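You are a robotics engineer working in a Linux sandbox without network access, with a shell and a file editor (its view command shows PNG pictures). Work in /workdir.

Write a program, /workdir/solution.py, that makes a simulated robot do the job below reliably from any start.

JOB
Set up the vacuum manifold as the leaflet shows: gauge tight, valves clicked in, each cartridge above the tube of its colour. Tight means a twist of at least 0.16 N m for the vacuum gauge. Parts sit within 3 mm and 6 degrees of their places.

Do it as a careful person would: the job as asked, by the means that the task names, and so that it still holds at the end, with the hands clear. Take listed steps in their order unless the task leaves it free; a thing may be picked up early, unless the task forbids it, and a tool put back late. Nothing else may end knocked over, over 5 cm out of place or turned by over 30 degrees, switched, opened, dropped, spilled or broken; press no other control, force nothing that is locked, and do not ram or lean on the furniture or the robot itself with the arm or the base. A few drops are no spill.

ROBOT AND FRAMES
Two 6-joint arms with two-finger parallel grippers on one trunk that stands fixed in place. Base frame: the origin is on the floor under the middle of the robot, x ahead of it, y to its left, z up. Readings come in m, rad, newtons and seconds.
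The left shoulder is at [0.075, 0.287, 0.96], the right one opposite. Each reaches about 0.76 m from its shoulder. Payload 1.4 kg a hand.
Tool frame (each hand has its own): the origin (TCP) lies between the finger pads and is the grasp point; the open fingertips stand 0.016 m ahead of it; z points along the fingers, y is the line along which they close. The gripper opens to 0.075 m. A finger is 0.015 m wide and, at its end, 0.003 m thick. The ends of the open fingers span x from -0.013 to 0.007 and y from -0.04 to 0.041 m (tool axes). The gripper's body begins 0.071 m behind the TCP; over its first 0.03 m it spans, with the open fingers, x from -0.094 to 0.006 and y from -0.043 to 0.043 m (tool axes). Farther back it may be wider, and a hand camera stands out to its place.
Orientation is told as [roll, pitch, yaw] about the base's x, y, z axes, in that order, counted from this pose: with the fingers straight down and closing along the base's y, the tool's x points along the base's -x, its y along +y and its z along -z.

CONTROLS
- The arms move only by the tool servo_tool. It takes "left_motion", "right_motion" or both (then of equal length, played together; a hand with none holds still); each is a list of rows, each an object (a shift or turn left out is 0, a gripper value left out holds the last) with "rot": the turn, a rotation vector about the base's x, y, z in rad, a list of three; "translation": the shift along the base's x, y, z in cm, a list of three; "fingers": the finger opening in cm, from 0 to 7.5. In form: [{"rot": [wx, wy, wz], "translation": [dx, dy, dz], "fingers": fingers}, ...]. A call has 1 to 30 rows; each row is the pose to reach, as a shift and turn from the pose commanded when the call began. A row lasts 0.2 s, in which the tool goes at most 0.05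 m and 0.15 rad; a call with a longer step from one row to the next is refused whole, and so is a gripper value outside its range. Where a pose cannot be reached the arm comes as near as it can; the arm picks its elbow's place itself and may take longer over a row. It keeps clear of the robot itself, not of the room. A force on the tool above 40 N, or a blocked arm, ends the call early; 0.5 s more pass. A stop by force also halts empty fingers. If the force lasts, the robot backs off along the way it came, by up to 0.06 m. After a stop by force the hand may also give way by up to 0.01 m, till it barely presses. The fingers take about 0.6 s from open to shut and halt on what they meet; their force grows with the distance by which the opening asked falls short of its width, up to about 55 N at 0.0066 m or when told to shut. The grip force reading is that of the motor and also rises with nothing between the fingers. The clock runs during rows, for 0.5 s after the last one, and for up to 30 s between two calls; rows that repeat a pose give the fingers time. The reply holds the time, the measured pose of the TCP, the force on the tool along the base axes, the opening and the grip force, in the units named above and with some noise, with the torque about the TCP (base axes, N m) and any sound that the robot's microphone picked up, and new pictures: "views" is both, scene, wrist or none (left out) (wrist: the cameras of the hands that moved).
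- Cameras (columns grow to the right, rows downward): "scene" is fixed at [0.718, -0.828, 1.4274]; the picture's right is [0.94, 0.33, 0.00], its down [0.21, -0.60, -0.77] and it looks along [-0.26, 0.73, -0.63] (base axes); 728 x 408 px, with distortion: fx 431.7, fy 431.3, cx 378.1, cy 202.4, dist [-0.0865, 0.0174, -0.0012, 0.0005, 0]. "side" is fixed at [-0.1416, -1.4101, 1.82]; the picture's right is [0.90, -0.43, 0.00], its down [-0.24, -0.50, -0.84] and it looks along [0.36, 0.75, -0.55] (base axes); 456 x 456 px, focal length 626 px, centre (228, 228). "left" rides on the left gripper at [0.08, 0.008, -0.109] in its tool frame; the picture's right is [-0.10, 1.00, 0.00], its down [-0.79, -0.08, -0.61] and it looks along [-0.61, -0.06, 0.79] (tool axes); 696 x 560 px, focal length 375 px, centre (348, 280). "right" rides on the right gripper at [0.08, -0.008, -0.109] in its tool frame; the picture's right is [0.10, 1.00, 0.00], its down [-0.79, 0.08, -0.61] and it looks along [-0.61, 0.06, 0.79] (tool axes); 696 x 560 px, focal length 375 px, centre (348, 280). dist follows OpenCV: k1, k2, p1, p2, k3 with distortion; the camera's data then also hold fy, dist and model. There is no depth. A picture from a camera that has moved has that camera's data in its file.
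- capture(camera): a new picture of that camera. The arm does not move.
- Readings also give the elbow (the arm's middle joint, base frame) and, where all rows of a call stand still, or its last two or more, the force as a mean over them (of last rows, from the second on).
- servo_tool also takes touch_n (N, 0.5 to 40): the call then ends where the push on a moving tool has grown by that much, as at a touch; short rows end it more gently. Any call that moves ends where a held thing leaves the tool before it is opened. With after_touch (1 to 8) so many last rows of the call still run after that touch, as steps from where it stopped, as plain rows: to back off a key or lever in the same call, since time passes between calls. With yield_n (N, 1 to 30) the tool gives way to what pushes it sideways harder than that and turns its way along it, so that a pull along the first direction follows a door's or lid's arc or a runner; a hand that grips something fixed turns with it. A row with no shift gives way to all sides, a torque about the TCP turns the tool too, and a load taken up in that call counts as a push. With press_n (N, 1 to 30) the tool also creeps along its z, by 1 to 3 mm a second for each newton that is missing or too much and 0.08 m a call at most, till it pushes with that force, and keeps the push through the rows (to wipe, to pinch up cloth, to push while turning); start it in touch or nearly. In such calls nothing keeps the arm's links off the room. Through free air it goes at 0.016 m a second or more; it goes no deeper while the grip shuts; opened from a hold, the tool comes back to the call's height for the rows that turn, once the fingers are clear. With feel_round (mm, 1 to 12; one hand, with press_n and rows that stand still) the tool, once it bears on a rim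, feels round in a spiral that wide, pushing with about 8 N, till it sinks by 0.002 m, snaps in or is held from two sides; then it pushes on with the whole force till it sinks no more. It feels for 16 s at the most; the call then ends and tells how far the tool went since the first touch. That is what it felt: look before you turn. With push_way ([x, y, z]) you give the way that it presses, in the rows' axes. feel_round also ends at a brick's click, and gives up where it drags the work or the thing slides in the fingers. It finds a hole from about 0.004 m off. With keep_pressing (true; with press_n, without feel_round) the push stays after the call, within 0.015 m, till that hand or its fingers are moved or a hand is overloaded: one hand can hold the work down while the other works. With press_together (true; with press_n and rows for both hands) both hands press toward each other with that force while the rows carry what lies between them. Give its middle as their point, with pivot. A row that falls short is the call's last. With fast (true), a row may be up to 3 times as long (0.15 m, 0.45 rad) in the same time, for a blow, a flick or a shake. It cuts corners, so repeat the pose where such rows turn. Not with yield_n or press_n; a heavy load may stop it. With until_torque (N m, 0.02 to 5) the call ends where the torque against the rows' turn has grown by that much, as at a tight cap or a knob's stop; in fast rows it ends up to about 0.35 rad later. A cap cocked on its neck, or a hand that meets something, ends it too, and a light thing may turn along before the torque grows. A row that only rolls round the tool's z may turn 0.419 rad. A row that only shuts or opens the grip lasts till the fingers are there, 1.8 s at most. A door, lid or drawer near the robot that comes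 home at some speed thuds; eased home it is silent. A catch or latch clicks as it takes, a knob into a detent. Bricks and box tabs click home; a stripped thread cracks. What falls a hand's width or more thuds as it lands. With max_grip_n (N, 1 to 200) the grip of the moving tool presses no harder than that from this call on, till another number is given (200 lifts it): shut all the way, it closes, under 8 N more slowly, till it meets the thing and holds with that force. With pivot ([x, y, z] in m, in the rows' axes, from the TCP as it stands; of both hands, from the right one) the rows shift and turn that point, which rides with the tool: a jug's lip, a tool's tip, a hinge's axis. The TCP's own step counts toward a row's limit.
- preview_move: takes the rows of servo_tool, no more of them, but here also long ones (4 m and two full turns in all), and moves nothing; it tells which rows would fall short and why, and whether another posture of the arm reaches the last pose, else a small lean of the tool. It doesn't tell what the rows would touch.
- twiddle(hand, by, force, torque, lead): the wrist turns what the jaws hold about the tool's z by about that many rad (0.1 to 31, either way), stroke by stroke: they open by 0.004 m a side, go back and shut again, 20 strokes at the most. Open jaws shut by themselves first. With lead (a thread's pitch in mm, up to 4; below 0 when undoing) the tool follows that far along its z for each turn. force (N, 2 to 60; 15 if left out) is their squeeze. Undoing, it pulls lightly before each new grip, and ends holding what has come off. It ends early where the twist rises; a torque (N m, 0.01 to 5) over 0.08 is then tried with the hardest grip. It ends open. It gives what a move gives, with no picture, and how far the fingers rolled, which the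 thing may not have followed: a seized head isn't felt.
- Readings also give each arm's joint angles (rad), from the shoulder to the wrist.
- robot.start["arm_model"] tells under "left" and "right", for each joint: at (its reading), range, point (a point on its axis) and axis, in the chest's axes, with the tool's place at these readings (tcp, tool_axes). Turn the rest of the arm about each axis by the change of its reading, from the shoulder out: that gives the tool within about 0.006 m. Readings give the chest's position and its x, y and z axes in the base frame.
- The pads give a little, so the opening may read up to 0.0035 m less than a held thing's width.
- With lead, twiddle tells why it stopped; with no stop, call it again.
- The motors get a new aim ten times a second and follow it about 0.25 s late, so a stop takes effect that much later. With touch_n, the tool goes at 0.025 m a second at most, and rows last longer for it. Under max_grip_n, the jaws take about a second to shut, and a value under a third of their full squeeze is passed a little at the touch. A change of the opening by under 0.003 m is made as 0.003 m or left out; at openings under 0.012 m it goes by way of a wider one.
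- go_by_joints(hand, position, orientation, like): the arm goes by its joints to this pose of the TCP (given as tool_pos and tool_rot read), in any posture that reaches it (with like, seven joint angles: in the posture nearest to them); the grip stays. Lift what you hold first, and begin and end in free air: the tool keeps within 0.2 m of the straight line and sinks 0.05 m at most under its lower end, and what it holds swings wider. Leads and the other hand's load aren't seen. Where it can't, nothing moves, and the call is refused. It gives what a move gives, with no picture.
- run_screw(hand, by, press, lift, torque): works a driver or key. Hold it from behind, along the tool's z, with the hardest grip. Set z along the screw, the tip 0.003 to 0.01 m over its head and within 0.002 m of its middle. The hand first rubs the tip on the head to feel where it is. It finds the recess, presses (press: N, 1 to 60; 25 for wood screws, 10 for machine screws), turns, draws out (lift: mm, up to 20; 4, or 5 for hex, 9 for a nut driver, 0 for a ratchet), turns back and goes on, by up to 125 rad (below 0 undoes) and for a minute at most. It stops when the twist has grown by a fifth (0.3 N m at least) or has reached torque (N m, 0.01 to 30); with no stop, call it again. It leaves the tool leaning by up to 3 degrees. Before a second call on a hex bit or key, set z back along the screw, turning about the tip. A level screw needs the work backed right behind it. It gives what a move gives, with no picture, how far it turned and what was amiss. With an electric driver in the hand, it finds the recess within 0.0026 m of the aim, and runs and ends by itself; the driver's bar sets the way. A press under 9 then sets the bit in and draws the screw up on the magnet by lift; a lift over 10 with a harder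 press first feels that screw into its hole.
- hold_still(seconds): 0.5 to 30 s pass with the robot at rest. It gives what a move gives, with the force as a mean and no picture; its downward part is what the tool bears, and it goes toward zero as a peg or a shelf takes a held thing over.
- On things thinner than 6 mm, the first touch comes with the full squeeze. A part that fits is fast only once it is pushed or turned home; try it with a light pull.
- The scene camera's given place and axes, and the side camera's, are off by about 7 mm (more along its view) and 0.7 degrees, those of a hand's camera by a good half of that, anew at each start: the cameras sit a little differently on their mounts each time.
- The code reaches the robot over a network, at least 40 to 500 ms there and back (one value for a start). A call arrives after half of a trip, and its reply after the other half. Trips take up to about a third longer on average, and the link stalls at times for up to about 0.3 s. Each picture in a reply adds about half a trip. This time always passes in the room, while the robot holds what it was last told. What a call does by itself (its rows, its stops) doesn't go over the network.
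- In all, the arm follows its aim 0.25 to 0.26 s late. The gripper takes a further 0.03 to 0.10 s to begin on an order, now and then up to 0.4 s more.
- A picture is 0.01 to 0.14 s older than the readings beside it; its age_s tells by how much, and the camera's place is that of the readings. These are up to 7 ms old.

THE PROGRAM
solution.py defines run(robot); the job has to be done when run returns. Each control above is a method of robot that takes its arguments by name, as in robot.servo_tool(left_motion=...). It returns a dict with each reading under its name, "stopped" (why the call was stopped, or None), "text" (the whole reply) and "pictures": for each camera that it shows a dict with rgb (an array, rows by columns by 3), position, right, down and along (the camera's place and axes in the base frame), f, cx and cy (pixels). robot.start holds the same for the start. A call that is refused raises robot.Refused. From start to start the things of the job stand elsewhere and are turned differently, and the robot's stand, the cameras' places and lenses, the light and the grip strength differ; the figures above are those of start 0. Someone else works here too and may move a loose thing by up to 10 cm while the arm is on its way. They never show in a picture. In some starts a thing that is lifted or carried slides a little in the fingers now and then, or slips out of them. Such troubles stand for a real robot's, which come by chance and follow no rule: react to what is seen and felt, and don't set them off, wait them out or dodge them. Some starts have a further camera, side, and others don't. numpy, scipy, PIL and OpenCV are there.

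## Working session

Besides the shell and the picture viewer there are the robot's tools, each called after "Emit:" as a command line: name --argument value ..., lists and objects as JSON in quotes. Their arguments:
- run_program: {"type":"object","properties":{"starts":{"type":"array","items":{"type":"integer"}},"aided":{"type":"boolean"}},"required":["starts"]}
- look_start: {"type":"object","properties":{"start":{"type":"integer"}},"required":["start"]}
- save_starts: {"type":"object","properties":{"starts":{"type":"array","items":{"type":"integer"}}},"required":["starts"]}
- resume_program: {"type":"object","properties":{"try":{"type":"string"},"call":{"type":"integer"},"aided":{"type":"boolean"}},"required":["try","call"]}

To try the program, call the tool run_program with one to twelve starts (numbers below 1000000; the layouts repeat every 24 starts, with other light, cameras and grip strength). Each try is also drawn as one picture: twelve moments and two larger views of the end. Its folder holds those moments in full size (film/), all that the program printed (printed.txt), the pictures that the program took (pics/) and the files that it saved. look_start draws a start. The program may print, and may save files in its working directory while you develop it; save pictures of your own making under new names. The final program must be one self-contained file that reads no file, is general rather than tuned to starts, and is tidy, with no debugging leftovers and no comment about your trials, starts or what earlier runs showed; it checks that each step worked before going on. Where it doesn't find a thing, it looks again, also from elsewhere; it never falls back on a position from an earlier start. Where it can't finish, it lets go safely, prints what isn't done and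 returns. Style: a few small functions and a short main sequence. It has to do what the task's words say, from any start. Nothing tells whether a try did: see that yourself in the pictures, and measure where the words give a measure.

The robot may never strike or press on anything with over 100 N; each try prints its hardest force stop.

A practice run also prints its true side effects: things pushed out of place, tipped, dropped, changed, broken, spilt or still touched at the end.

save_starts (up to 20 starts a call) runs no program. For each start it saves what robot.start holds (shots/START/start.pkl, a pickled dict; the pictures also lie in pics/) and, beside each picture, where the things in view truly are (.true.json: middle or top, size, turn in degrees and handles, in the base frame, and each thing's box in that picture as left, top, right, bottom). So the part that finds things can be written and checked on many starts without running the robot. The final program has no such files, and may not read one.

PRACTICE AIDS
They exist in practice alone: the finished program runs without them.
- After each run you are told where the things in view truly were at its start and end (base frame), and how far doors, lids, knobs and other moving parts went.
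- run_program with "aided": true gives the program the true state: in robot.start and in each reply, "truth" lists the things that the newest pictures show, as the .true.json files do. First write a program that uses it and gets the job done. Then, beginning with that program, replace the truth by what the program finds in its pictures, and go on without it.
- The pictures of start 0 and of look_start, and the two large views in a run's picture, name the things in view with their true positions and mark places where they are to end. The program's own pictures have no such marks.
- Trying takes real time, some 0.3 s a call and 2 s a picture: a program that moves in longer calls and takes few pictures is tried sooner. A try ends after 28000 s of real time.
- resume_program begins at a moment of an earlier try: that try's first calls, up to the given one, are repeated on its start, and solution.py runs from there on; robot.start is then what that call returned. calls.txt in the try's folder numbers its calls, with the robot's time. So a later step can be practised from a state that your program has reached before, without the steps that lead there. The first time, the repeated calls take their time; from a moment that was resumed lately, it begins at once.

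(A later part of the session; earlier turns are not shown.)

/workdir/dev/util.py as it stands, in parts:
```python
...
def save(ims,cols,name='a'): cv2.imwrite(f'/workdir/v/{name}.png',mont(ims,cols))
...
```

```bash
cd /workdir; sed -n 130,165p runs/043_start66/log.txt | cut -c1-260; ls runs/043_start66/pics | sed -n 1,400p | tr '\n' ' ' | cut -c1-3500
```

```text
[230 620s 1309s 132s] in hand 25.8 0.84 521 [-1.3 -0.1 -0.3] [0.145 -0.185 0.068]
[236 641s 1349s 134s] line up 0.76 (0.87 0.75) [-1.6 -1.7 -0.9] [0.348 0.404 0.1] vs plan [0.404 -0.859 -0.617]
[237 645s 1356s 134s]   settle [0.3 1.3 -1.1]
[238 648s 1361s 134s]   settle [-1.6 0.1 -0.6]
[239 652s 1367s 134s]   settle [0.9 1.8 0.4]
[240 655s 1375s 134s]   lowered 23.8 False [0.1 0.3 25.1] [-0.069 -0.001 -0.002]
[241 658s 1382s 134s]   lowered 23.8 True [-1.9 -0.1 18.9] [0.558 0.213 -0.369]
[242 662s 1392s 134s]   lowered 3 False [2.2 0.5 1.1] [-0.163 -0.35 0.15]
[243 665s 1400s 134s]   lowered 3 True [0.1 -1.5 0.6] [-0.057 -0.21 -0.29]
[248 671s 1411s 135s] seated cover True 0.81 850 [0.9 1 1] [0.424 -0.174 -0.333]
[248 671s 1412s 135s] CHECKPOINT mount gauge
[248 671s 1412s 135s] plan gauge left 0.59 [0 0 22] 0.18 0.26
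[250 676s 1419s 135s] spot 0.005 140 [-0.4 4.1 -0] [-0 0 -0.004]
[250 676s 1419s 135s] TROUBLE Astray the gauge isn't where it was @ spot<approach<grasp<take<fetch<mount<assemble<persist
[300 794s 1574s 152s] found yellow cartridge 0.64 [0.265 -0.375 0.748] 0.02 [0.2 -1.2 -0.5]
[300 794s 1579s 157s] found valve 0.65 [0.325 -0.171 0.747] 0 [1 -3 0.2]
[300 794s 1579s 157s] stock 24 missing (gauge)
[300 794s 1581s 159s] CHECKPOINT mount gauge
[300 794s 1581s 159s] TROUBLE Astray no gauge is to be seen @ loose<fetch<mount<assemble<persist
[344 927s 1743s 175s] found valve 0.73 [0.395 -0.447 0.747] -0 [-3.6 -0.2 -0]
[344 927s 1743s 175s] stock 21 missing (gauge)
[344 927s 1746s 177s] CHECKPOINT mount gauge
[344 927s 1746s 177s] TROUBLE Astray no gauge is to be seen @ loose<fetch<mount<assemble<persist
[392 1059s 1907s 192s] found yellow cartridge 0.65 [0.267 -0.374 0.749] 0.035 [2.8 -0.9 -1.7]
[392 1059s 1916s 202s] found green cartridge 0.54 [0.31 -0.224 0.75] 0.007 [0.013 0.933 0.853]
[392 1059s 1921s 206s] found valve 0.66 [0.397 -0.449 0.747] 0 [2.3 -1.4 0]
[392 1059s 1921s 206s] found valve 0.61 [0.326 -0.17 0.747] 0 [-2.3 0.5 0]
[392 1059s 1921s 206s] stock 23 missing (gauge)
[392 1059s 1922s 208s] CHECKPOINT mount gauge
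[392 1059s 1922s 208s] TROUBLE Astray no gauge is to be seen @ loose<fetch<mount<assemble<persist
[442 1205s 2096s 220s] stock 24 missing (gauge)
[442 1205s 2098s 222s] CHECKPOINT mount gauge
[442 1205s 2098s 222s] TROUBLE Astray no gauge is to be seen @ loose<fetch<mount<assemble<persist
[494 1341s 2249s 238s] found red cartridge 0.66 [0.565 -0.124 0.75] 0.057 [0.7 1.8 0.5]
[494 1341s 2263s 247s] found green cartridge 0.53 [0.308 -0.223 0.749] 0.043 [0.1 1.6 0.4]
[494 1341s 2268s 251s] found valve 0.71 [0.516 -0.194 0.747] -0 [-1.7 1.1 0.1]
000_left.json 000_left.png 000_right.json 000_right.png 000_scene.json 000_scene.png 000_side.json 000_side.png 004_left.json 004_left.png 006_left.json 006_left.png 009_left.json 009_left.png 011_left.json 011_left.png 014_left.json 014_left.png 016_left.json 016_left.png 019_left.json 019_left.png 022_left.json 022_left.png 024_left.json 024_left.png 027_left.json 027_left.png 029_left.json 029_left.png 032_left.json 032_left.png 036_right.json 036_right.png 039_right.json 039_right.png 042_right.json 042_right.png 044_right.json 044_right.png 047_right.json 047_right.png 050_right.json 050_right.png 052_right.json 052_right.png 055_right.json 055_right.png 057_right.json 057_right.png 060_right.json 060_right.png 063_right.json 063_right.png 065_right.json 065_right.png 068_left.json 068_left.png 074_left.json 074_left.png 081_left.json 081_left.png 082_right.json 082_right.png 096_left.json 096_left.png 097_right.json 097_right.png 100_right.json 100_right.png 109_right.json 109_right.png 112_right.json 112_right.png 120_right.json 120_right.png 131_left.json 131_left.png 132_right.json 132_right.png 135_right.json 135_right.png 141_right.json 141_right.png 146_right.json 146_right.png 147_left.json 147_left.png 159_right.json 159_right.png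 160_left.json 160_left.png 162_right.json 162_right.png 170_right.json 170_right.png 173_right.json 173_right.png 174_left.json 174_left.png 185_right.json 185_right.png 186_left.json 186_left.png 189_right.json 189_right.png 194_right.json 194_right.png 197_right.json 197_right.png 199_left.json 199_left.png 210_right.json 210_right.png 211_left.json 211_left.png 213_right.json 213_right.png 221_right.json 221_right.png 225_right.json 225_right.png 226_left.json 226_left.png 237_right.json 237_right.png 238_left.json 238_left.png 240_right.json 240_right.png 246_right.json 246_right.png 250_right.json 250_right.png 251_left.json 251_left.png 262_right.json 262_right.png 263_left.json 263_left.png 265_left.json 265_left.png 271_left.json 271_left.png 276_left.json 276_left.png 277_right.json 277_right.png 289_left.json 289_left.png 290_right.json 290_right.png 292_left.json 292_left.png 295_left.json 295_left.png 298_left.json 298_left.png 300_left.json 300_left.png 302_left.json 302_left.png 304_left.json 304_left.png 306_left.json 306_left.png 308_left.json 308_left.png 310_left.json 310_left.png 312_left.json 312_left.png 315_left.json 315_left.png 317_left.json 317_left.png 320_right.json 320_right.png 322_right.json 322_right.png 324_right.json 324_right.png 326_right.json 326_right.png 328_right.json 328_right.png 331_right.json 331_right.png 333_right.json 333_right.png 335_right.json 335_right.png 337_right.json 337_right.png 339_right.json 339_right.png 341_right.json 341_right.png 343_right.json 343_right.png 345_right.json 345_right.png 349_left.json 349_left.png 351_left.json 351_left.png 353_left.json 353_left.png 355_left.json 355_left.png 357_left.json 357_left.png 359_left.json 359_left.png 361_left.json 361_left.png 363_left.json 363_left.png 366_left.json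 366_left.png 368_left.json 368_left.png 371_right.json 371_right.png 373_right.json 373_right.png 375_right.json 375_right.png 377_right.json 377_right.png 379_right.json 379_right.png 381_right.json 381_right.png 383_right.json 383_right.png 386_right.json 386_right.png 388_right.json 388_right.png 390_right.json 390_right.png 392_right.json 392_right.png 395_left.json 395_left.png 397_left.json 397_left.png 400_left.json 400_
```

View /workdir/runs/043_start66/film.png

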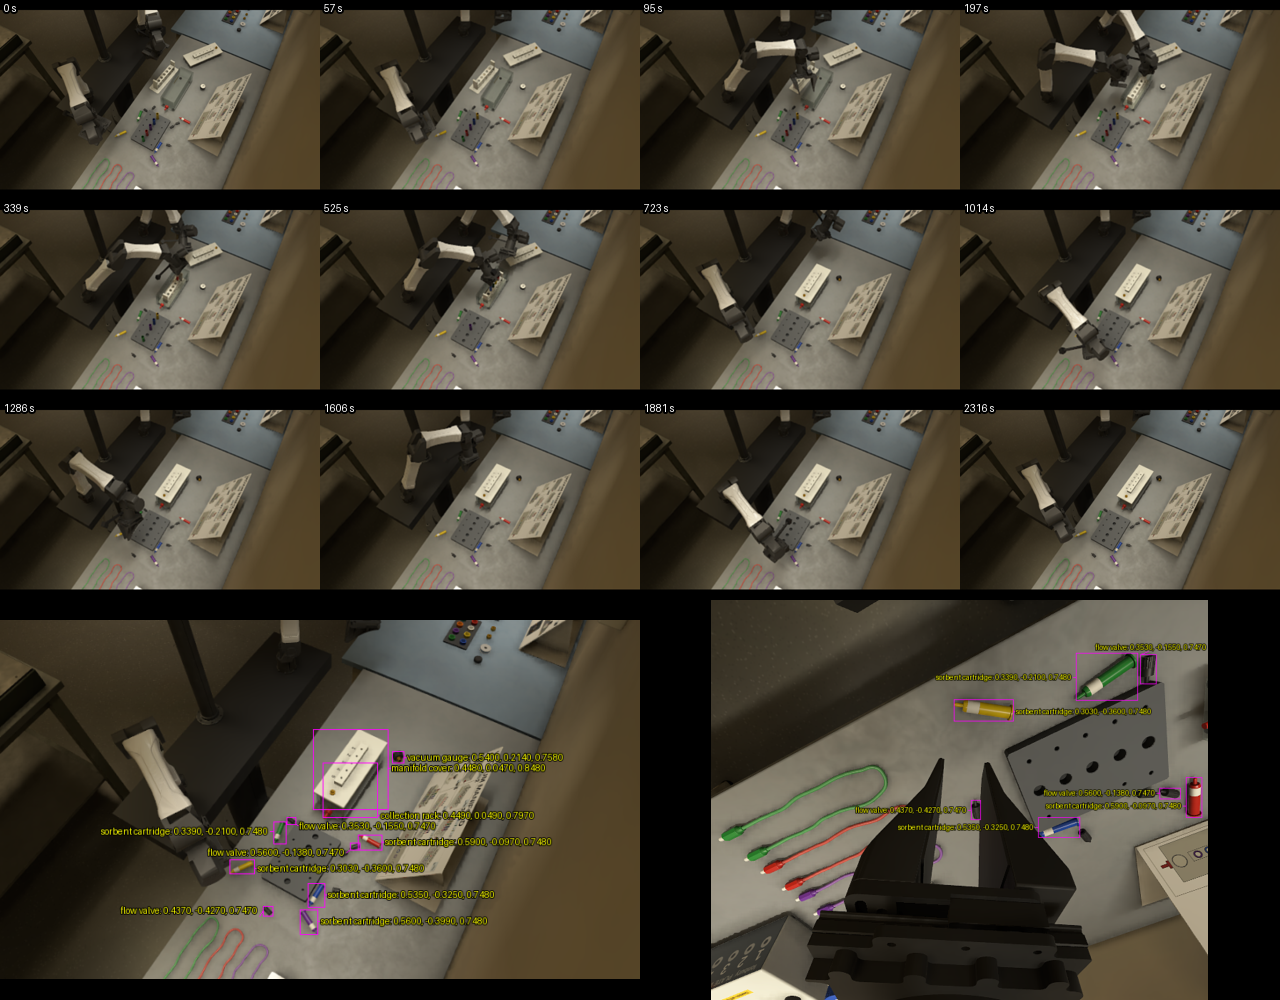

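```bash
cd /workdir; cat > /tmp/m.py <<'E'
from PIL import Image
import sys,glob
names=['246_right','250_right','251_left','262_right','263_left','265_left','271_left','276_left','277_right','289_left','290_right','292_left']
W=420
im=Image.new('RGB',(W*4,int(W*560/696)*3))
from PIL import ImageDraw
for i,n in enumerate(names):
    p=Image.open(f'runs/043_start66/pics/{n}.png').convert('RGB').resize((W,int(W*560/696)))
    ImageDraw.Draw(p).text((4,4),n,fill=(255,255,0))
    im.paste(p,((i%4)*W,(i//4)*int(W*560/696)))
im.save('v/a.png')
E
python3 /tmp/m.py; sed -n 112,130p runs/043_start66/log.txt | cut -c1-220; sed -n 222,252p runs/043_start66/calls.txt | cut -c1-200
```

```text
[200 542s 1190s 123s] plan purple tube right 0.61 [0 0 68] 0.082 0.21
[202 547s 1197s 123s] spot 0.78 65 [1.8 -1.6 -0] [0.001 -0 -0.267]
[204 552s 1202s 123s]   settle [-1.3 0 -0.4]
[205 555s 1206s 123s] grip 14.9 [-0.562 -0.514 -0.382]
[207 557s 1211s 123s] in hand 14.9 0.74 82 [0.741 0.36 -0.037] [-0.2 1.1 0]
[212 574s 1240s 127s] line up 0.76 (0.79) [-1.2 -0.1 0.3] [0 -0.201 0.094] vs plan [0.517 -0.171 0.192]
[213 577s 1245s 127s]   settle [-0.984 -0.723 0.987]
[214 580s 1250s 127s]   settle [-1.1 -0.7 -0.2]
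[215 584s 1254s 127s]   settle [-0.5 -0.5 -1.1]
[216 587s 1259s 127s]   lowered 45.8 False [1.6 -1 48.1] [0.023 -0.012 -0.292]
[217 590s 1264s 127s]   lowered 45.8 True [0.4 0.6 42.5] [-0.112 0.203 -0.055]
[218 595s 1273s 127s]   lowered 3 False [-1.9 -0.4 -0.5] [-0.167 0.032 0.209]
[223 601s 1283s 128s] seated purple tube True 0.33 102 [0.452 0.061 0.096] [0.036 -0.197 -0]
[223 601s 1283s 128s] CHECKPOINT mount cover
[223 601s 1288s 131s] plan cover left 1.98 [0 0 43] 0.082 1.54
[225 611s 1296s 131s] spot 0.83 447 [0.6 -1 -0] [0.011 -0.01 0.04]
[227 616s 1300s 131s]   settle [-0.427 0.65 -0.087]
[228 618s 1303s 131s] grip 25.8 [-0.393 0.859 -0.085]
[230 620s 1309s 132s] in hand 25.8 0.84 521 [-1.3 -0.1 -0.3] [0.145 -0.185 0.068]
222 600.6 s servo_tool
223 601.6 s servo_tool
224 610.6 s servo_tool
225 611.5 s servo_tool
226 613.1 s servo_tool
227 616.6 s servo_tool
228 618.3 s servo_tool
229 619.8 s servo_tool
230 620.7 s servo_tool
231 625.2 s servo_tool
232 630.4 s servo_tool
233 633.5 s servo_tool
234 639.7 s servo_tool
235 640.6 s servo_tool
236 641.7 s servo_tool
237 645.7 s servo_tool
238 648.8 s servo_tool
239 652.0 s servo_tool
240 655.2 s servo_tool
241 658.4 s servo_tool
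242 662.7 s servo_tool
243 665.8 s servo_tool
244 666.7 s servo_tool
245 668.0 s servo_tool
246 669.9 s servo_tool
247 670.8 s servo_tool
248 671.8 s servo_tool
249 675.7 s servo_tool
250 676.6 s servo_tool
251 681.4 s servo_tool
252 685.6 s servo_tool
```

View /workdir/v/a.png

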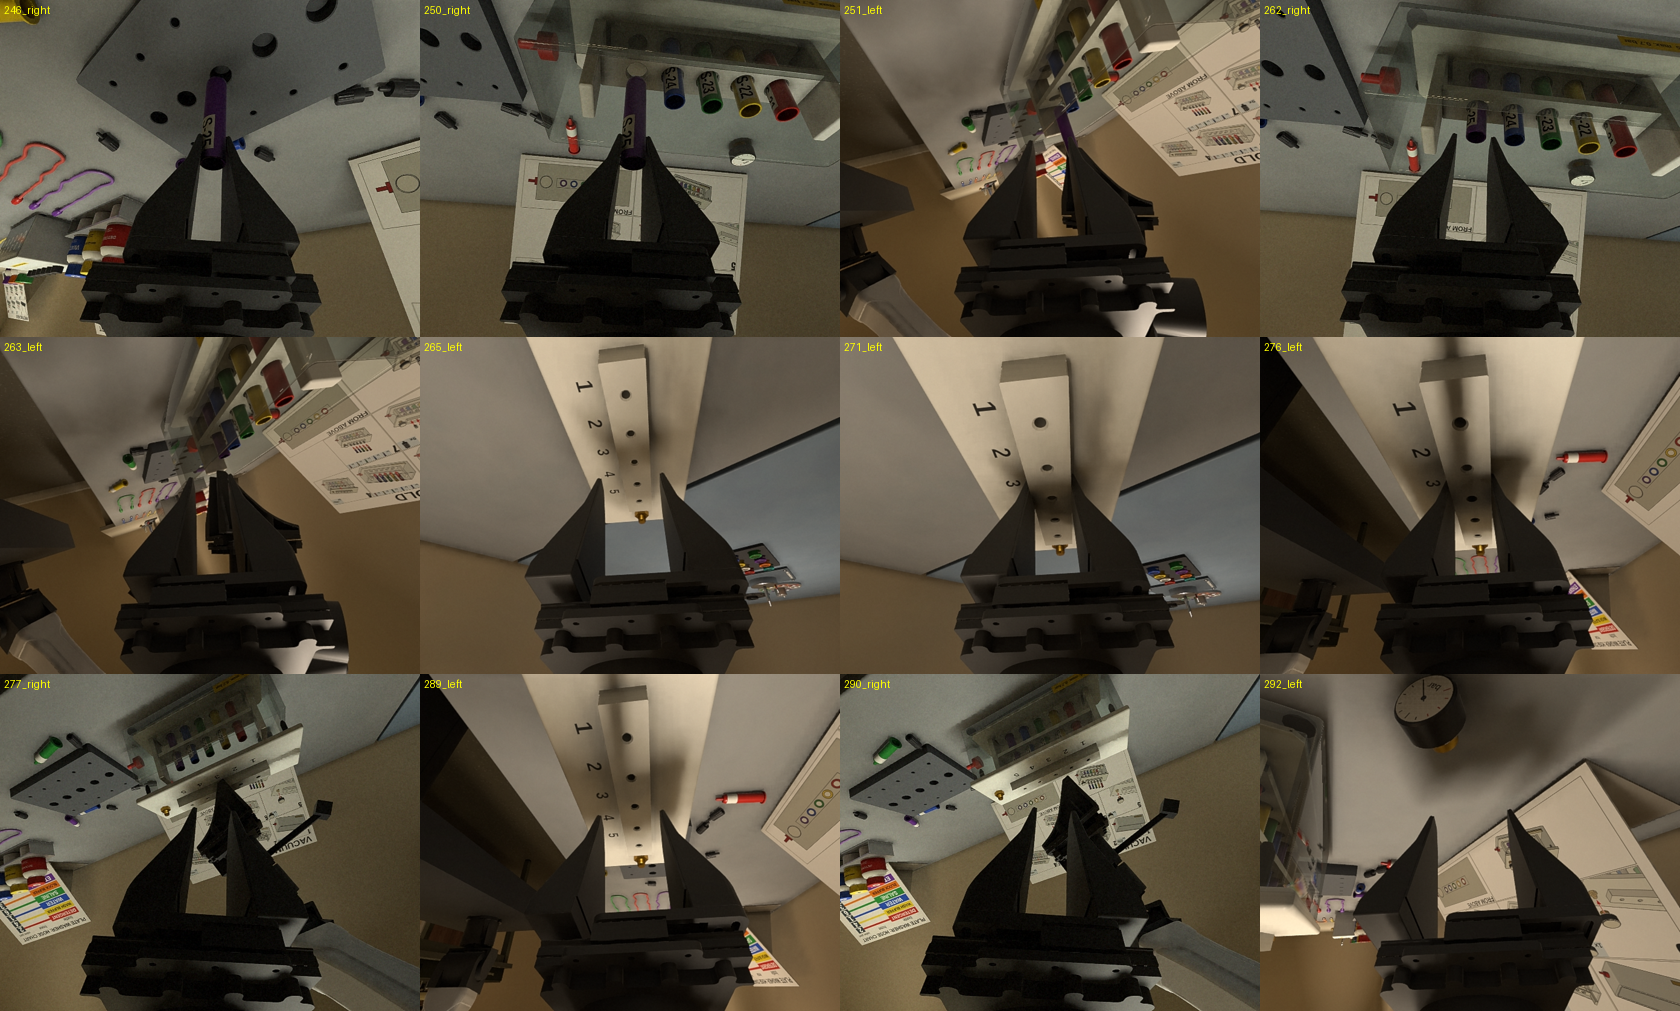

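```bash
cd /workdir; cat src/a_geometry.py src/b_shapes.py src/c_parts.py
```

```text
"""Sets up the vacuum manifold with both arms, guided by the hand cameras."""
import itertools
from collections import Counter, namedtuple
from contextlib import suppress
from functools import cached_property, partial
from operator import itemgetter

import cv2
import numpy as np
from scipy.sparse.csgraph import dijkstra
from scipy.spatial import ConvexHull
from scipy.spatial.distance import cdist
from scipy.spatial.transform import Rotation

MM = 0.001
TABLE = 0.74
UP = np.array([0.0, 0.0, 1.0])
inv, norm = np.linalg.inv, np.linalg.norm


# ---------------------------------------------------------------- poses

def shift(x=0.0, y=0.0, z=0.0):
    T = np.eye(4)
    T[:3, 3] = x, y, z
    return T


def turn(x=0.0, y=0.0, z=0.0):
    T = np.eye(4)
    T[:3, :3] = cv2.Rodrigues(np.array([x, y, z], float))[0]
    return T


def frame(x_axis, z_axis, origin):
    z = unit(z_axis)
    y = unit(np.cross(z, x_axis))
    T = shift(*origin)
    T[:3, :3] = np.column_stack([np.cross(y, z), y, z])
    return T


def unit(v):
    return v / np.maximum(norm(v, axis=-1, keepdims=True), 1e-12)


def apply(T, points):
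    return np.asarray(points) @ T[:3, :3].T + T[:3, 3]


def rotvec(T):
    return Rotation.from_matrix(T[:3, :3]).as_rotvec()


def nudge(six):
    return shift(*six[:3]) @ turn(*six[3:])


def blend(A, B, part):
    origin = A[:3, 3] + part * (B[:3, 3] - A[:3, 3])
    return shift(*origin) @ turn(*part * rotvec(B @ inv(A))) @ shift(*-A[:3, 3]) @ A


def adjoint(T):
    """Turns a small motion (shift, turn) in the axes of T into one in the base frame."""
    R = T[:3, :3]
    return np.block([[R, np.cross(T[:3, 3], R.T).T], [np.zeros((3, 3)), R]])


def heading(v):
    return np.arctan2(v[1], v[0])


# ---------------------------------------------------------------- kinematics

SIGN = {"left": 1, "right": -1}
LOWER = np.array([-2.583, -1.535, 0.30, -1.535, 0.035, -2.059])
UPPER = np.array([3.019, 2.059, 3.054, 1.535, 3.106, 2.059])
STIFFNESS = np.array([80.0, 80.0, 80.0, 10.0, 10.0, 10.0])
UPPER_ARM, FOREARM, WRIST, HAND = 0.264, (0.245, 0.06), 0.074, (0.044, 0.1663)
LINK_MASSES = ((1, 1.4, (0, 0, 0.13)), (2, 1.0, (0.12, 0, 0.055)), (3, 0.45, (0, 0, -0.05)),
               (4, 0.4, (0, 0, -0.02)), (6, 0.75, (-0.035, 0, -0.09)))
DOWN = np.diag([-1.0, 1.0, -1.0, 1.0])


def shoulder(side):
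    return np.array([0.06, 0.3 * SIGN[side], 0.96])


def links(side, q):
    """The frames of the six joints and of the tool."""
    s, half = SIGN[side], np.pi / 2
    steps = (shift(*shoulder(side)) @ turn(z=-s * q[0]), shift(x=0.02) @ turn(y=q[1]),
             shift(z=UPPER_ARM) @ turn(y=q[2] - half), shift(FOREARM[0], 0, FOREARM[1]) @ turn(y=q[3] - half),
             shift(z=-WRIST) @ turn(x=s * (q[4] - half)), turn(z=s * q[5]), shift(-HAND[0], 0, -HAND[1]) @ DOWN)
    return list(itertools.accumulate(steps, np.matmul))


def forward(side, q):
    return links(side, q)[-1]


def inverse(side, T):
    """The joint angles for a tool pose, or None where it is out of reach."""
    s = SIGN[side]
    w = T[:3, 3] - HAND[0] * T[:3, 0] - HAND[1] * T[:3, 2] - shoulder(side)
    M = turn(z=-heading(w)) @ T @ DOWN
    pitch = np.arctan2(M[0, 2], M[2, 2])
    r, z = np.hypot(w[0], w[1]) - 0.02 + WRIST * np.sin(pitch), w[2] + WRIST * np.cos(pitch)
    a, b = UPPER_ARM, np.hypot(*FOREARM)
    cosine = (r * r + z * z - a * a - b * b) / (2 * a * b)
    if abs(cosine) > 1:
        return None
    bend = np.arccos(cosine)
    q2 = np.arctan2(r, z) - np.arctan2(b * np.sin(bend), a + b * cosine)
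    q3 = bend + heading(FOREARM)
    return np.array([-s * heading(w), q2, q3, pitch - q2 - q3 + np.pi,
                     np.pi / 2 - s * np.arcsin(np.clip(M[1, 2], -1, 1)), s * np.arctan2(M[1, 0], M[1, 1])])


def screws(side, q):
    """The motion (shift at the base's origin, turn) that each joint gives; one column a joint."""
    s, frames = SIGN[side], links(side, q)
    local = ((0, 0, -s), (0, 1, 0), (0, 1, 0), (0, 1, 0), (s, 0, 0), (0, 0, s))
    axes = np.array([T[:3, :3] @ axis for T, axis in zip(frames, local)])
    return np.hstack([np.cross([T[:3, 3] for T in frames[:6]], axes), axes]).T


def torques(side, q, force, point):
    return screws(side, q).T @ np.r_[force, np.cross(point, force)]


def gravity(side, q):
    frames, S, load = links(side, q), screws(side, q), np.zeros(6)
    for link, mass, centre in LINK_MASSES:
        x, y, _ = apply(frames[link], centre)
        load[:link + 1] += 9.81 * mass * (S.T @ [0, 0, -1, -y, x, 0])[:link + 1]
    return load


def joint_readings(side, reply):
    """The joint angles of a reply, made finer by the tool's position."""
    q = np.delete(reply[side + "_joint angles"], 2)
    tip, S = forward(side, q)[:3, 3], screws(side, q)
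    return q + np.linalg.lstsq(S[:3] + np.cross(S[3:].T, tip).T, reply[side + "_tool_pos"] - tip, rcond=None)[0]


# ---------------------------------------------------------------- shapes (figures in mm)

class Shape:
    """Convex solids, for hiding and clearance, and the edges that a picture shows of them.

    Each edge has a look: the picture channel that rises towards the edge's inner side.
    """

    def __init__(self, name="", clear=False):
        self.name, self.clear, self.solids, self.lines, self.rounds, self.rings = name, clear, [], [], [], []

    def solid(self, corners, look=None):
        corners = np.array(corners, float) * MM
        hull = ConvexHull(corners)
        planes = np.unique(hull.equations.round(6), axis=0)
        self.solids.append((planes, corners[hull.vertices]))
        on = np.abs(corners @ planes[:, :3].T + planes[:, 3]) < 0.005 * MM
        for i, j in itertools.combinations(hull.vertices if look else (), 2):
            faces = planes[on[i] & on[j], :3]
            if len(faces) == 2 and faces[0] @ faces[1] < 0.97:
                self.lines.append((corners[i], corners[j], faces, look))
        return self

    def box(self, xs, ys, zs, look=None, bevel=0):
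        cuts = ((bevel, 0), (0, bevel)) if bevel else ((0, 0),)
        return self.solid([(x - np.sign(x) * u, y - np.sign(y) * v, z)
                           for x in xs for y in ys for z in zs for u, v in cuts], look)

    def wires(self, xs, ys, zs):
        """The edges of a box of glass."""
        self.lines += [(a, b, np.vstack([np.eye(3), -np.eye(3), faces]), "any")
                       for a, b, faces, _ in Shape().box(xs, ys, zs, "any").lines]
        return self

    def round(self, profile, look=None, at=np.eye(4)):
        """A convex solid of revolution, from its (radius, z) profile."""
        self.solid(apply(at, [(r * MM * np.cos(a), r * MM * np.sin(a), z * MM) for r, z in profile
                              for a in np.arange(12) * np.pi / 6]) / MM)
        if look:
            self.rounds.append((np.array(profile) * MM, at, look))
        return self

    def ring(self, x, y, z, radius, look):
        self.rings.append((np.array([x, y, z]) * MM, radius * MM, look))
        return self

    @cached_property
    def bounds(self):
        corners = np.vstack([corners for _, corners in self.solids])
        return np.array([corners.min(0), corners.max(0)])

    @cached_property
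    def skin(self):
        """Points all over its surface; they lie closer on small solids."""
        patches = []
        for _, corners in self.solids:
            step = np.clip(norm(np.ptp(corners, axis=0)) / 10, 3 * MM, 14 * MM)
            points = np.vstack([corners] + [mesh(corners[face], step / 2) for face in ConvexHull(corners).simplices])
            patches += [corners, points[np.unique((points / step).round(), axis=0, return_index=True)[1]]]
        return np.unique(np.vstack(patches), axis=0)

    def may_hide(self, eye, points):
        rays, middle = points - eye, self.bounds.mean(0) - eye
        along = (rays @ middle / (rays ** 2).sum(1)).clip(0, 1)
        return not self.clear and (norm(rays * along[:, None] - middle, axis=1) < norm(np.ptp(self.bounds, axis=0)) / 2).any()

    def edges(self, eye, step):
        """Yields points, tangents, outward directions and the look of the edges seen from eye."""
        for a, b, faces, look in self.lines:
            facing = faces @ unit(eye - (a + b) / 2)
            if facing.max() > 0.05 and norm(b - a) > step:
                points, out = np.linspace(a, b, 2 * int(norm(b - a) / step) + 1)[1::2], faces.sum(0)
                top = faces[:, 2].argmax()
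                if look != "light":
                    yield points, b - a, out, look if facing.min() < 0 else "any"
                elif faces[top, 2] > 0.4 and facing[top] > 0.05:
                    yield points, b - a, out - (out @ faces[top]) * faces[top], look
        for centre, radius, look in self.rings:
            out = circle(max(10, int(2 * np.pi * radius / step)))
            if unit(eye - centre)[2] > 0.2:
                yield centre + radius * out, np.cross(UP, out), out, look
        for profile, at, look in self.rounds:
            for points, tangents, out in outline(profile, apply(inv(at), eye), step):
                yield apply(at, points), tangents @ at[:3, :3].T, out @ at[:3, :3].T, look


def mesh(triangle, step):
    count = int(norm(np.ptp(triangle, axis=0)) / step) + 1
    return np.array([(i, j, count - i - j) for i in range(count + 1) for j in range(count + 1 - i)]) @ triangle / count


def circle(count):
    angles = np.arange(count) * 2 * np.pi / count
    return np.column_stack([np.cos(angles), np.sin(angles), 0 * angles])


def outline(profile, eye, step):
    """The silhouette of a convex solid of revolution: its flanks and parts of its rims."""
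    slopes = [(0, -1)] + [unit(np.array([z1 - z0, r0 - r1])) for (r0, z0), (r1, z1) in zip(profile, profile[1:])] + [(0, 1)]
    for (r0, z0), (r1, z1), (nr, nz) in zip(profile, profile[1:], slopes[1:]):
        cosine = (r0 - nz / nr * (eye[2] - z0)) / max(np.hypot(eye[0], eye[1]), 1e-9)
        for way in (1, -1) if abs(cosine) < 1 else ():
            angle = heading(eye) + way * np.arccos(cosine)
            out = np.array([np.cos(angle), np.sin(angle), 0])
            a, b = r0 * out + z0 * UP, r1 * out + z1 * UP
            yield np.linspace(a, b, 2 * max(1, int(norm(b - a) / step)) + 1)[1::2], b - a, nr * out + nz * UP
    for (r, z), below, above in zip(profile, slopes, slopes[1:]):
        out = circle(max(10, int(2 * np.pi * r / step)))
        points = r * out + z * UP
        one, other = (nr * out + nz * UP for nr, nz in (below, above))
        rim = ((eye - points) * one).sum(1) * ((eye - points) * other).sum(1) < 0
        yield points[rim], np.cross(UP, out)[rim], (one + other)[rim]


def finger(s):
    pad = [(x, s * y, z) for x, y, z in ((6, 0, 16), (6, 2.2, 16), (-4, 0, 16), (-4, 2.2, 16), (6.5, 0.6, -15),
                                         (6.5, 7.5, -15), (-28, 0.6, -15), (-28, 7.5, -15))]
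    middle = [(x, s * y, z) for x, y, z in ((6.5, 0.6, -15), (6.5, 7.5, -15), (-28, 0.6, -15), (-28, 7.5, -15),
                                            (7, 2, -42), (7, 21, -42), (-56, 2, -42), (-56, 21, -42))]
    root = [(x, s * y, z) for x, y, z in ((7, 2, -42), (7, 21, -42), (-56, 2, -42), (-56, 21, -42), (7, 2, -56), (7, 25, -56),
                                          (-94, 2, -54), (-94, 25, -54), (7, 2, -71), (7, 25, -71), (-94, 2, -71), (-94, 25, -71))]
    return Shape().solid(pad, "dark").solid(middle).solid(root)


FINGERS = {s: finger(s) for s in (1, -1)}
PALM = Shape().box((-94, 7), (-43, 43), (-92, -62))
LINKS = {6: Shape().box((-97, 9), (-46, 46), (-95, -60)).round([(34, -198), (34, -92)], at=shift(-44 * MM))
         .solid([(x, y, z) for x, z in ((88, -97), (104, -119), (83, -135), (67, -114)) for y in (-30, 30)])
         .box((-15, 75), (-13, 13), (-125, -109))
         .solid([(x, y, z) for x, z in ((7, -36), (-50, -36), (-94, -54), (-94, -62), (7, -62)) for y in (-20, 20)]),
         3: Shape().box((-45, 58), (-40, 40), (-112, 36)).box((30, 92), (-32, 32), (-106, -42)),
         2: Shape().box((-40, 245), (-42, 42), (-10, 95))}
MOUNTS = {side: frame(np.array([-0.0975 * s, 0.9952, 0]), np.array([-0.6087, -0.0597 * s, 0.7912]), (0.08, 0.008 * s, -0.109))
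          for side, s in SIGN.items()}
COLOURS = ("red", "yellow", "green", "blue", "purple")
PLACES = np.arange(-60, 61, 30)


def tank_shape():
    tank, nozzle = Shape("tank", clear=True), shift(z=41.7 * MM) @ turn(y=np.pi / 2)
    tank.box((-130, 130), (-47.5, 47.5), (0, 11)).box((-116, -43), (-47.7, -47.5), (16, 31), "yellow")
    tank.wires((-130, 130), (-47.5, 47.5), (5, 109)).wires((-122, 122), (-39.5, 39.5), (11, 109))
    for s in (1, -1):
        tank.box((-130, 130), (s * 39.5, s * 47.5), (0, 109)).box((s * 122, s * 130), (-47.5, 47.5), (0, 109))
        tank.ring(s * 116.2, 33.6, 3, 9.4, "dark").ring(s * 116.2, -33.6, 3, 9.4, "dark")
    return tank.round([(10.8, 130), (10.8, 142)], "red", nozzle).round([(3.7, 142), (3.7, 160)], "red", nozzle)


def rack_shape():
    rack = Shape("rack").box((-120.5, 120.5), (-38, 38), (0, 3.6), "light", bevel=6)
    rack.box((-90, 90), (-16, 16), (46, 52), "any").box((-85, 85), (-15, 15), (3.6, 10), "any")
    rack.box((90, 100), (-16, 16), (3.6, 92), "any").box((-100, -90), (-16, 16), (3.6, 92), "any")
    for x in PLACES:
        rack.ring(x, 0, 52, 8.3, "any")
    return rack


def cover_shape():
    cover, stud = Shape("cover").box((-135, 135), (-52.5, 52.5), (26, 34), "light"), shift(110 * MM)
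    cover.box((-80, 80), (-13, 13), (34, 51), "any").box((-121, 121), (-38.5, 38.5), (0, 26))
    for x in PLACES:
        cover.ring(x, 0, 51, 2.55, "dark")
    return cover.round([(7.9, 34), (7.9, 42)], "yellow", stud).round([(3.9, 42), (3.9, 50.5)], "yellow", stud)


def stand_shape():
    stand = Shape("stand").box((-105, 105), (-75, 75), (0, 20), "any", bevel=2)
    for x, y in STAND_HOLES:
        stand.ring(x, y, 20, 2.5, "dark")
    return stand


def tube_shape(colour):
    return Shape(colour + " tube").round([(3, 0), (6, 2.5), (7.9, 7), (8, 78)], colour)


def cartridge_shape(colour):
    cartridge = Shape(colour + " cartridge").round([(1, 0), (2.2, 1.5), (2.3, 10)], colour)
    cartridge.round([(6.1, 10.2), (7.05, 14.7)], colour).round([(7.05, 14.7), (7.05, 30.7)], "light")
    return cartridge.round([(7.05, 30.7), (7.05, 71.3)], colour).round([(9.8, 71.3), (9.8, 73)], colour)


def leaflet_shape():
    sheet = Shape("leaflet").solid([(x, y, z) for x, z in ((0, 0), (175, 300), (240, 0)) for y in (-211, 211)])
    face, foot, slope = np.array([-0.87, 0, 0.5]), np.array([0, 211, 3]) * MM, np.array([50, 0, 87]) * MM
    sheet.lines.append((foot, foot * (1, -1, 1), np.array([face, -UP]), "light"))
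    for corner in foot, foot * (1, -1, 1):
        sheet.lines.append((corner, corner + slope, np.array([face, 0.3 * unit(corner) - face]), "light"))
    return sheet


STAND_HOLES = list(itertools.product(range(-80, 81, 40), (-52, 52)))
TANK, RACK, COVER, STAND, LEAFLET = tank_shape(), rack_shape(), cover_shape(), stand_shape(), leaflet_shape()
TUBES, CARTRIDGES = [tube_shape(c) for c in COLOURS], [cartridge_shape(c) for c in COLOURS]
VALVE = Shape("valve").round([(1, 0), (2.2, 1.5), (2.35, 9)], "dark").round([(6.8, 9.1), (6.8, 31)], "dark")
SLIM = [*TUBES, *CARTRIDGES, VALVE]
GAUGE = (Shape("gauge").round([(8.4, 0), (8.4, 14)], "yellow").round([(17.8, 14), (17.8, 29)], "dark")
         .ring(0, 0, 30, 16.3, "light"))
KIT = [COVER, RACK, TANK, STAND, LEAFLET, GAUGE, *TUBES, *CARTRIDGES, *[VALVE] * 5]
SLOTS = [shift(x * MM, 0, 4 * MM) for x in range(-80, 81, 40)]
```

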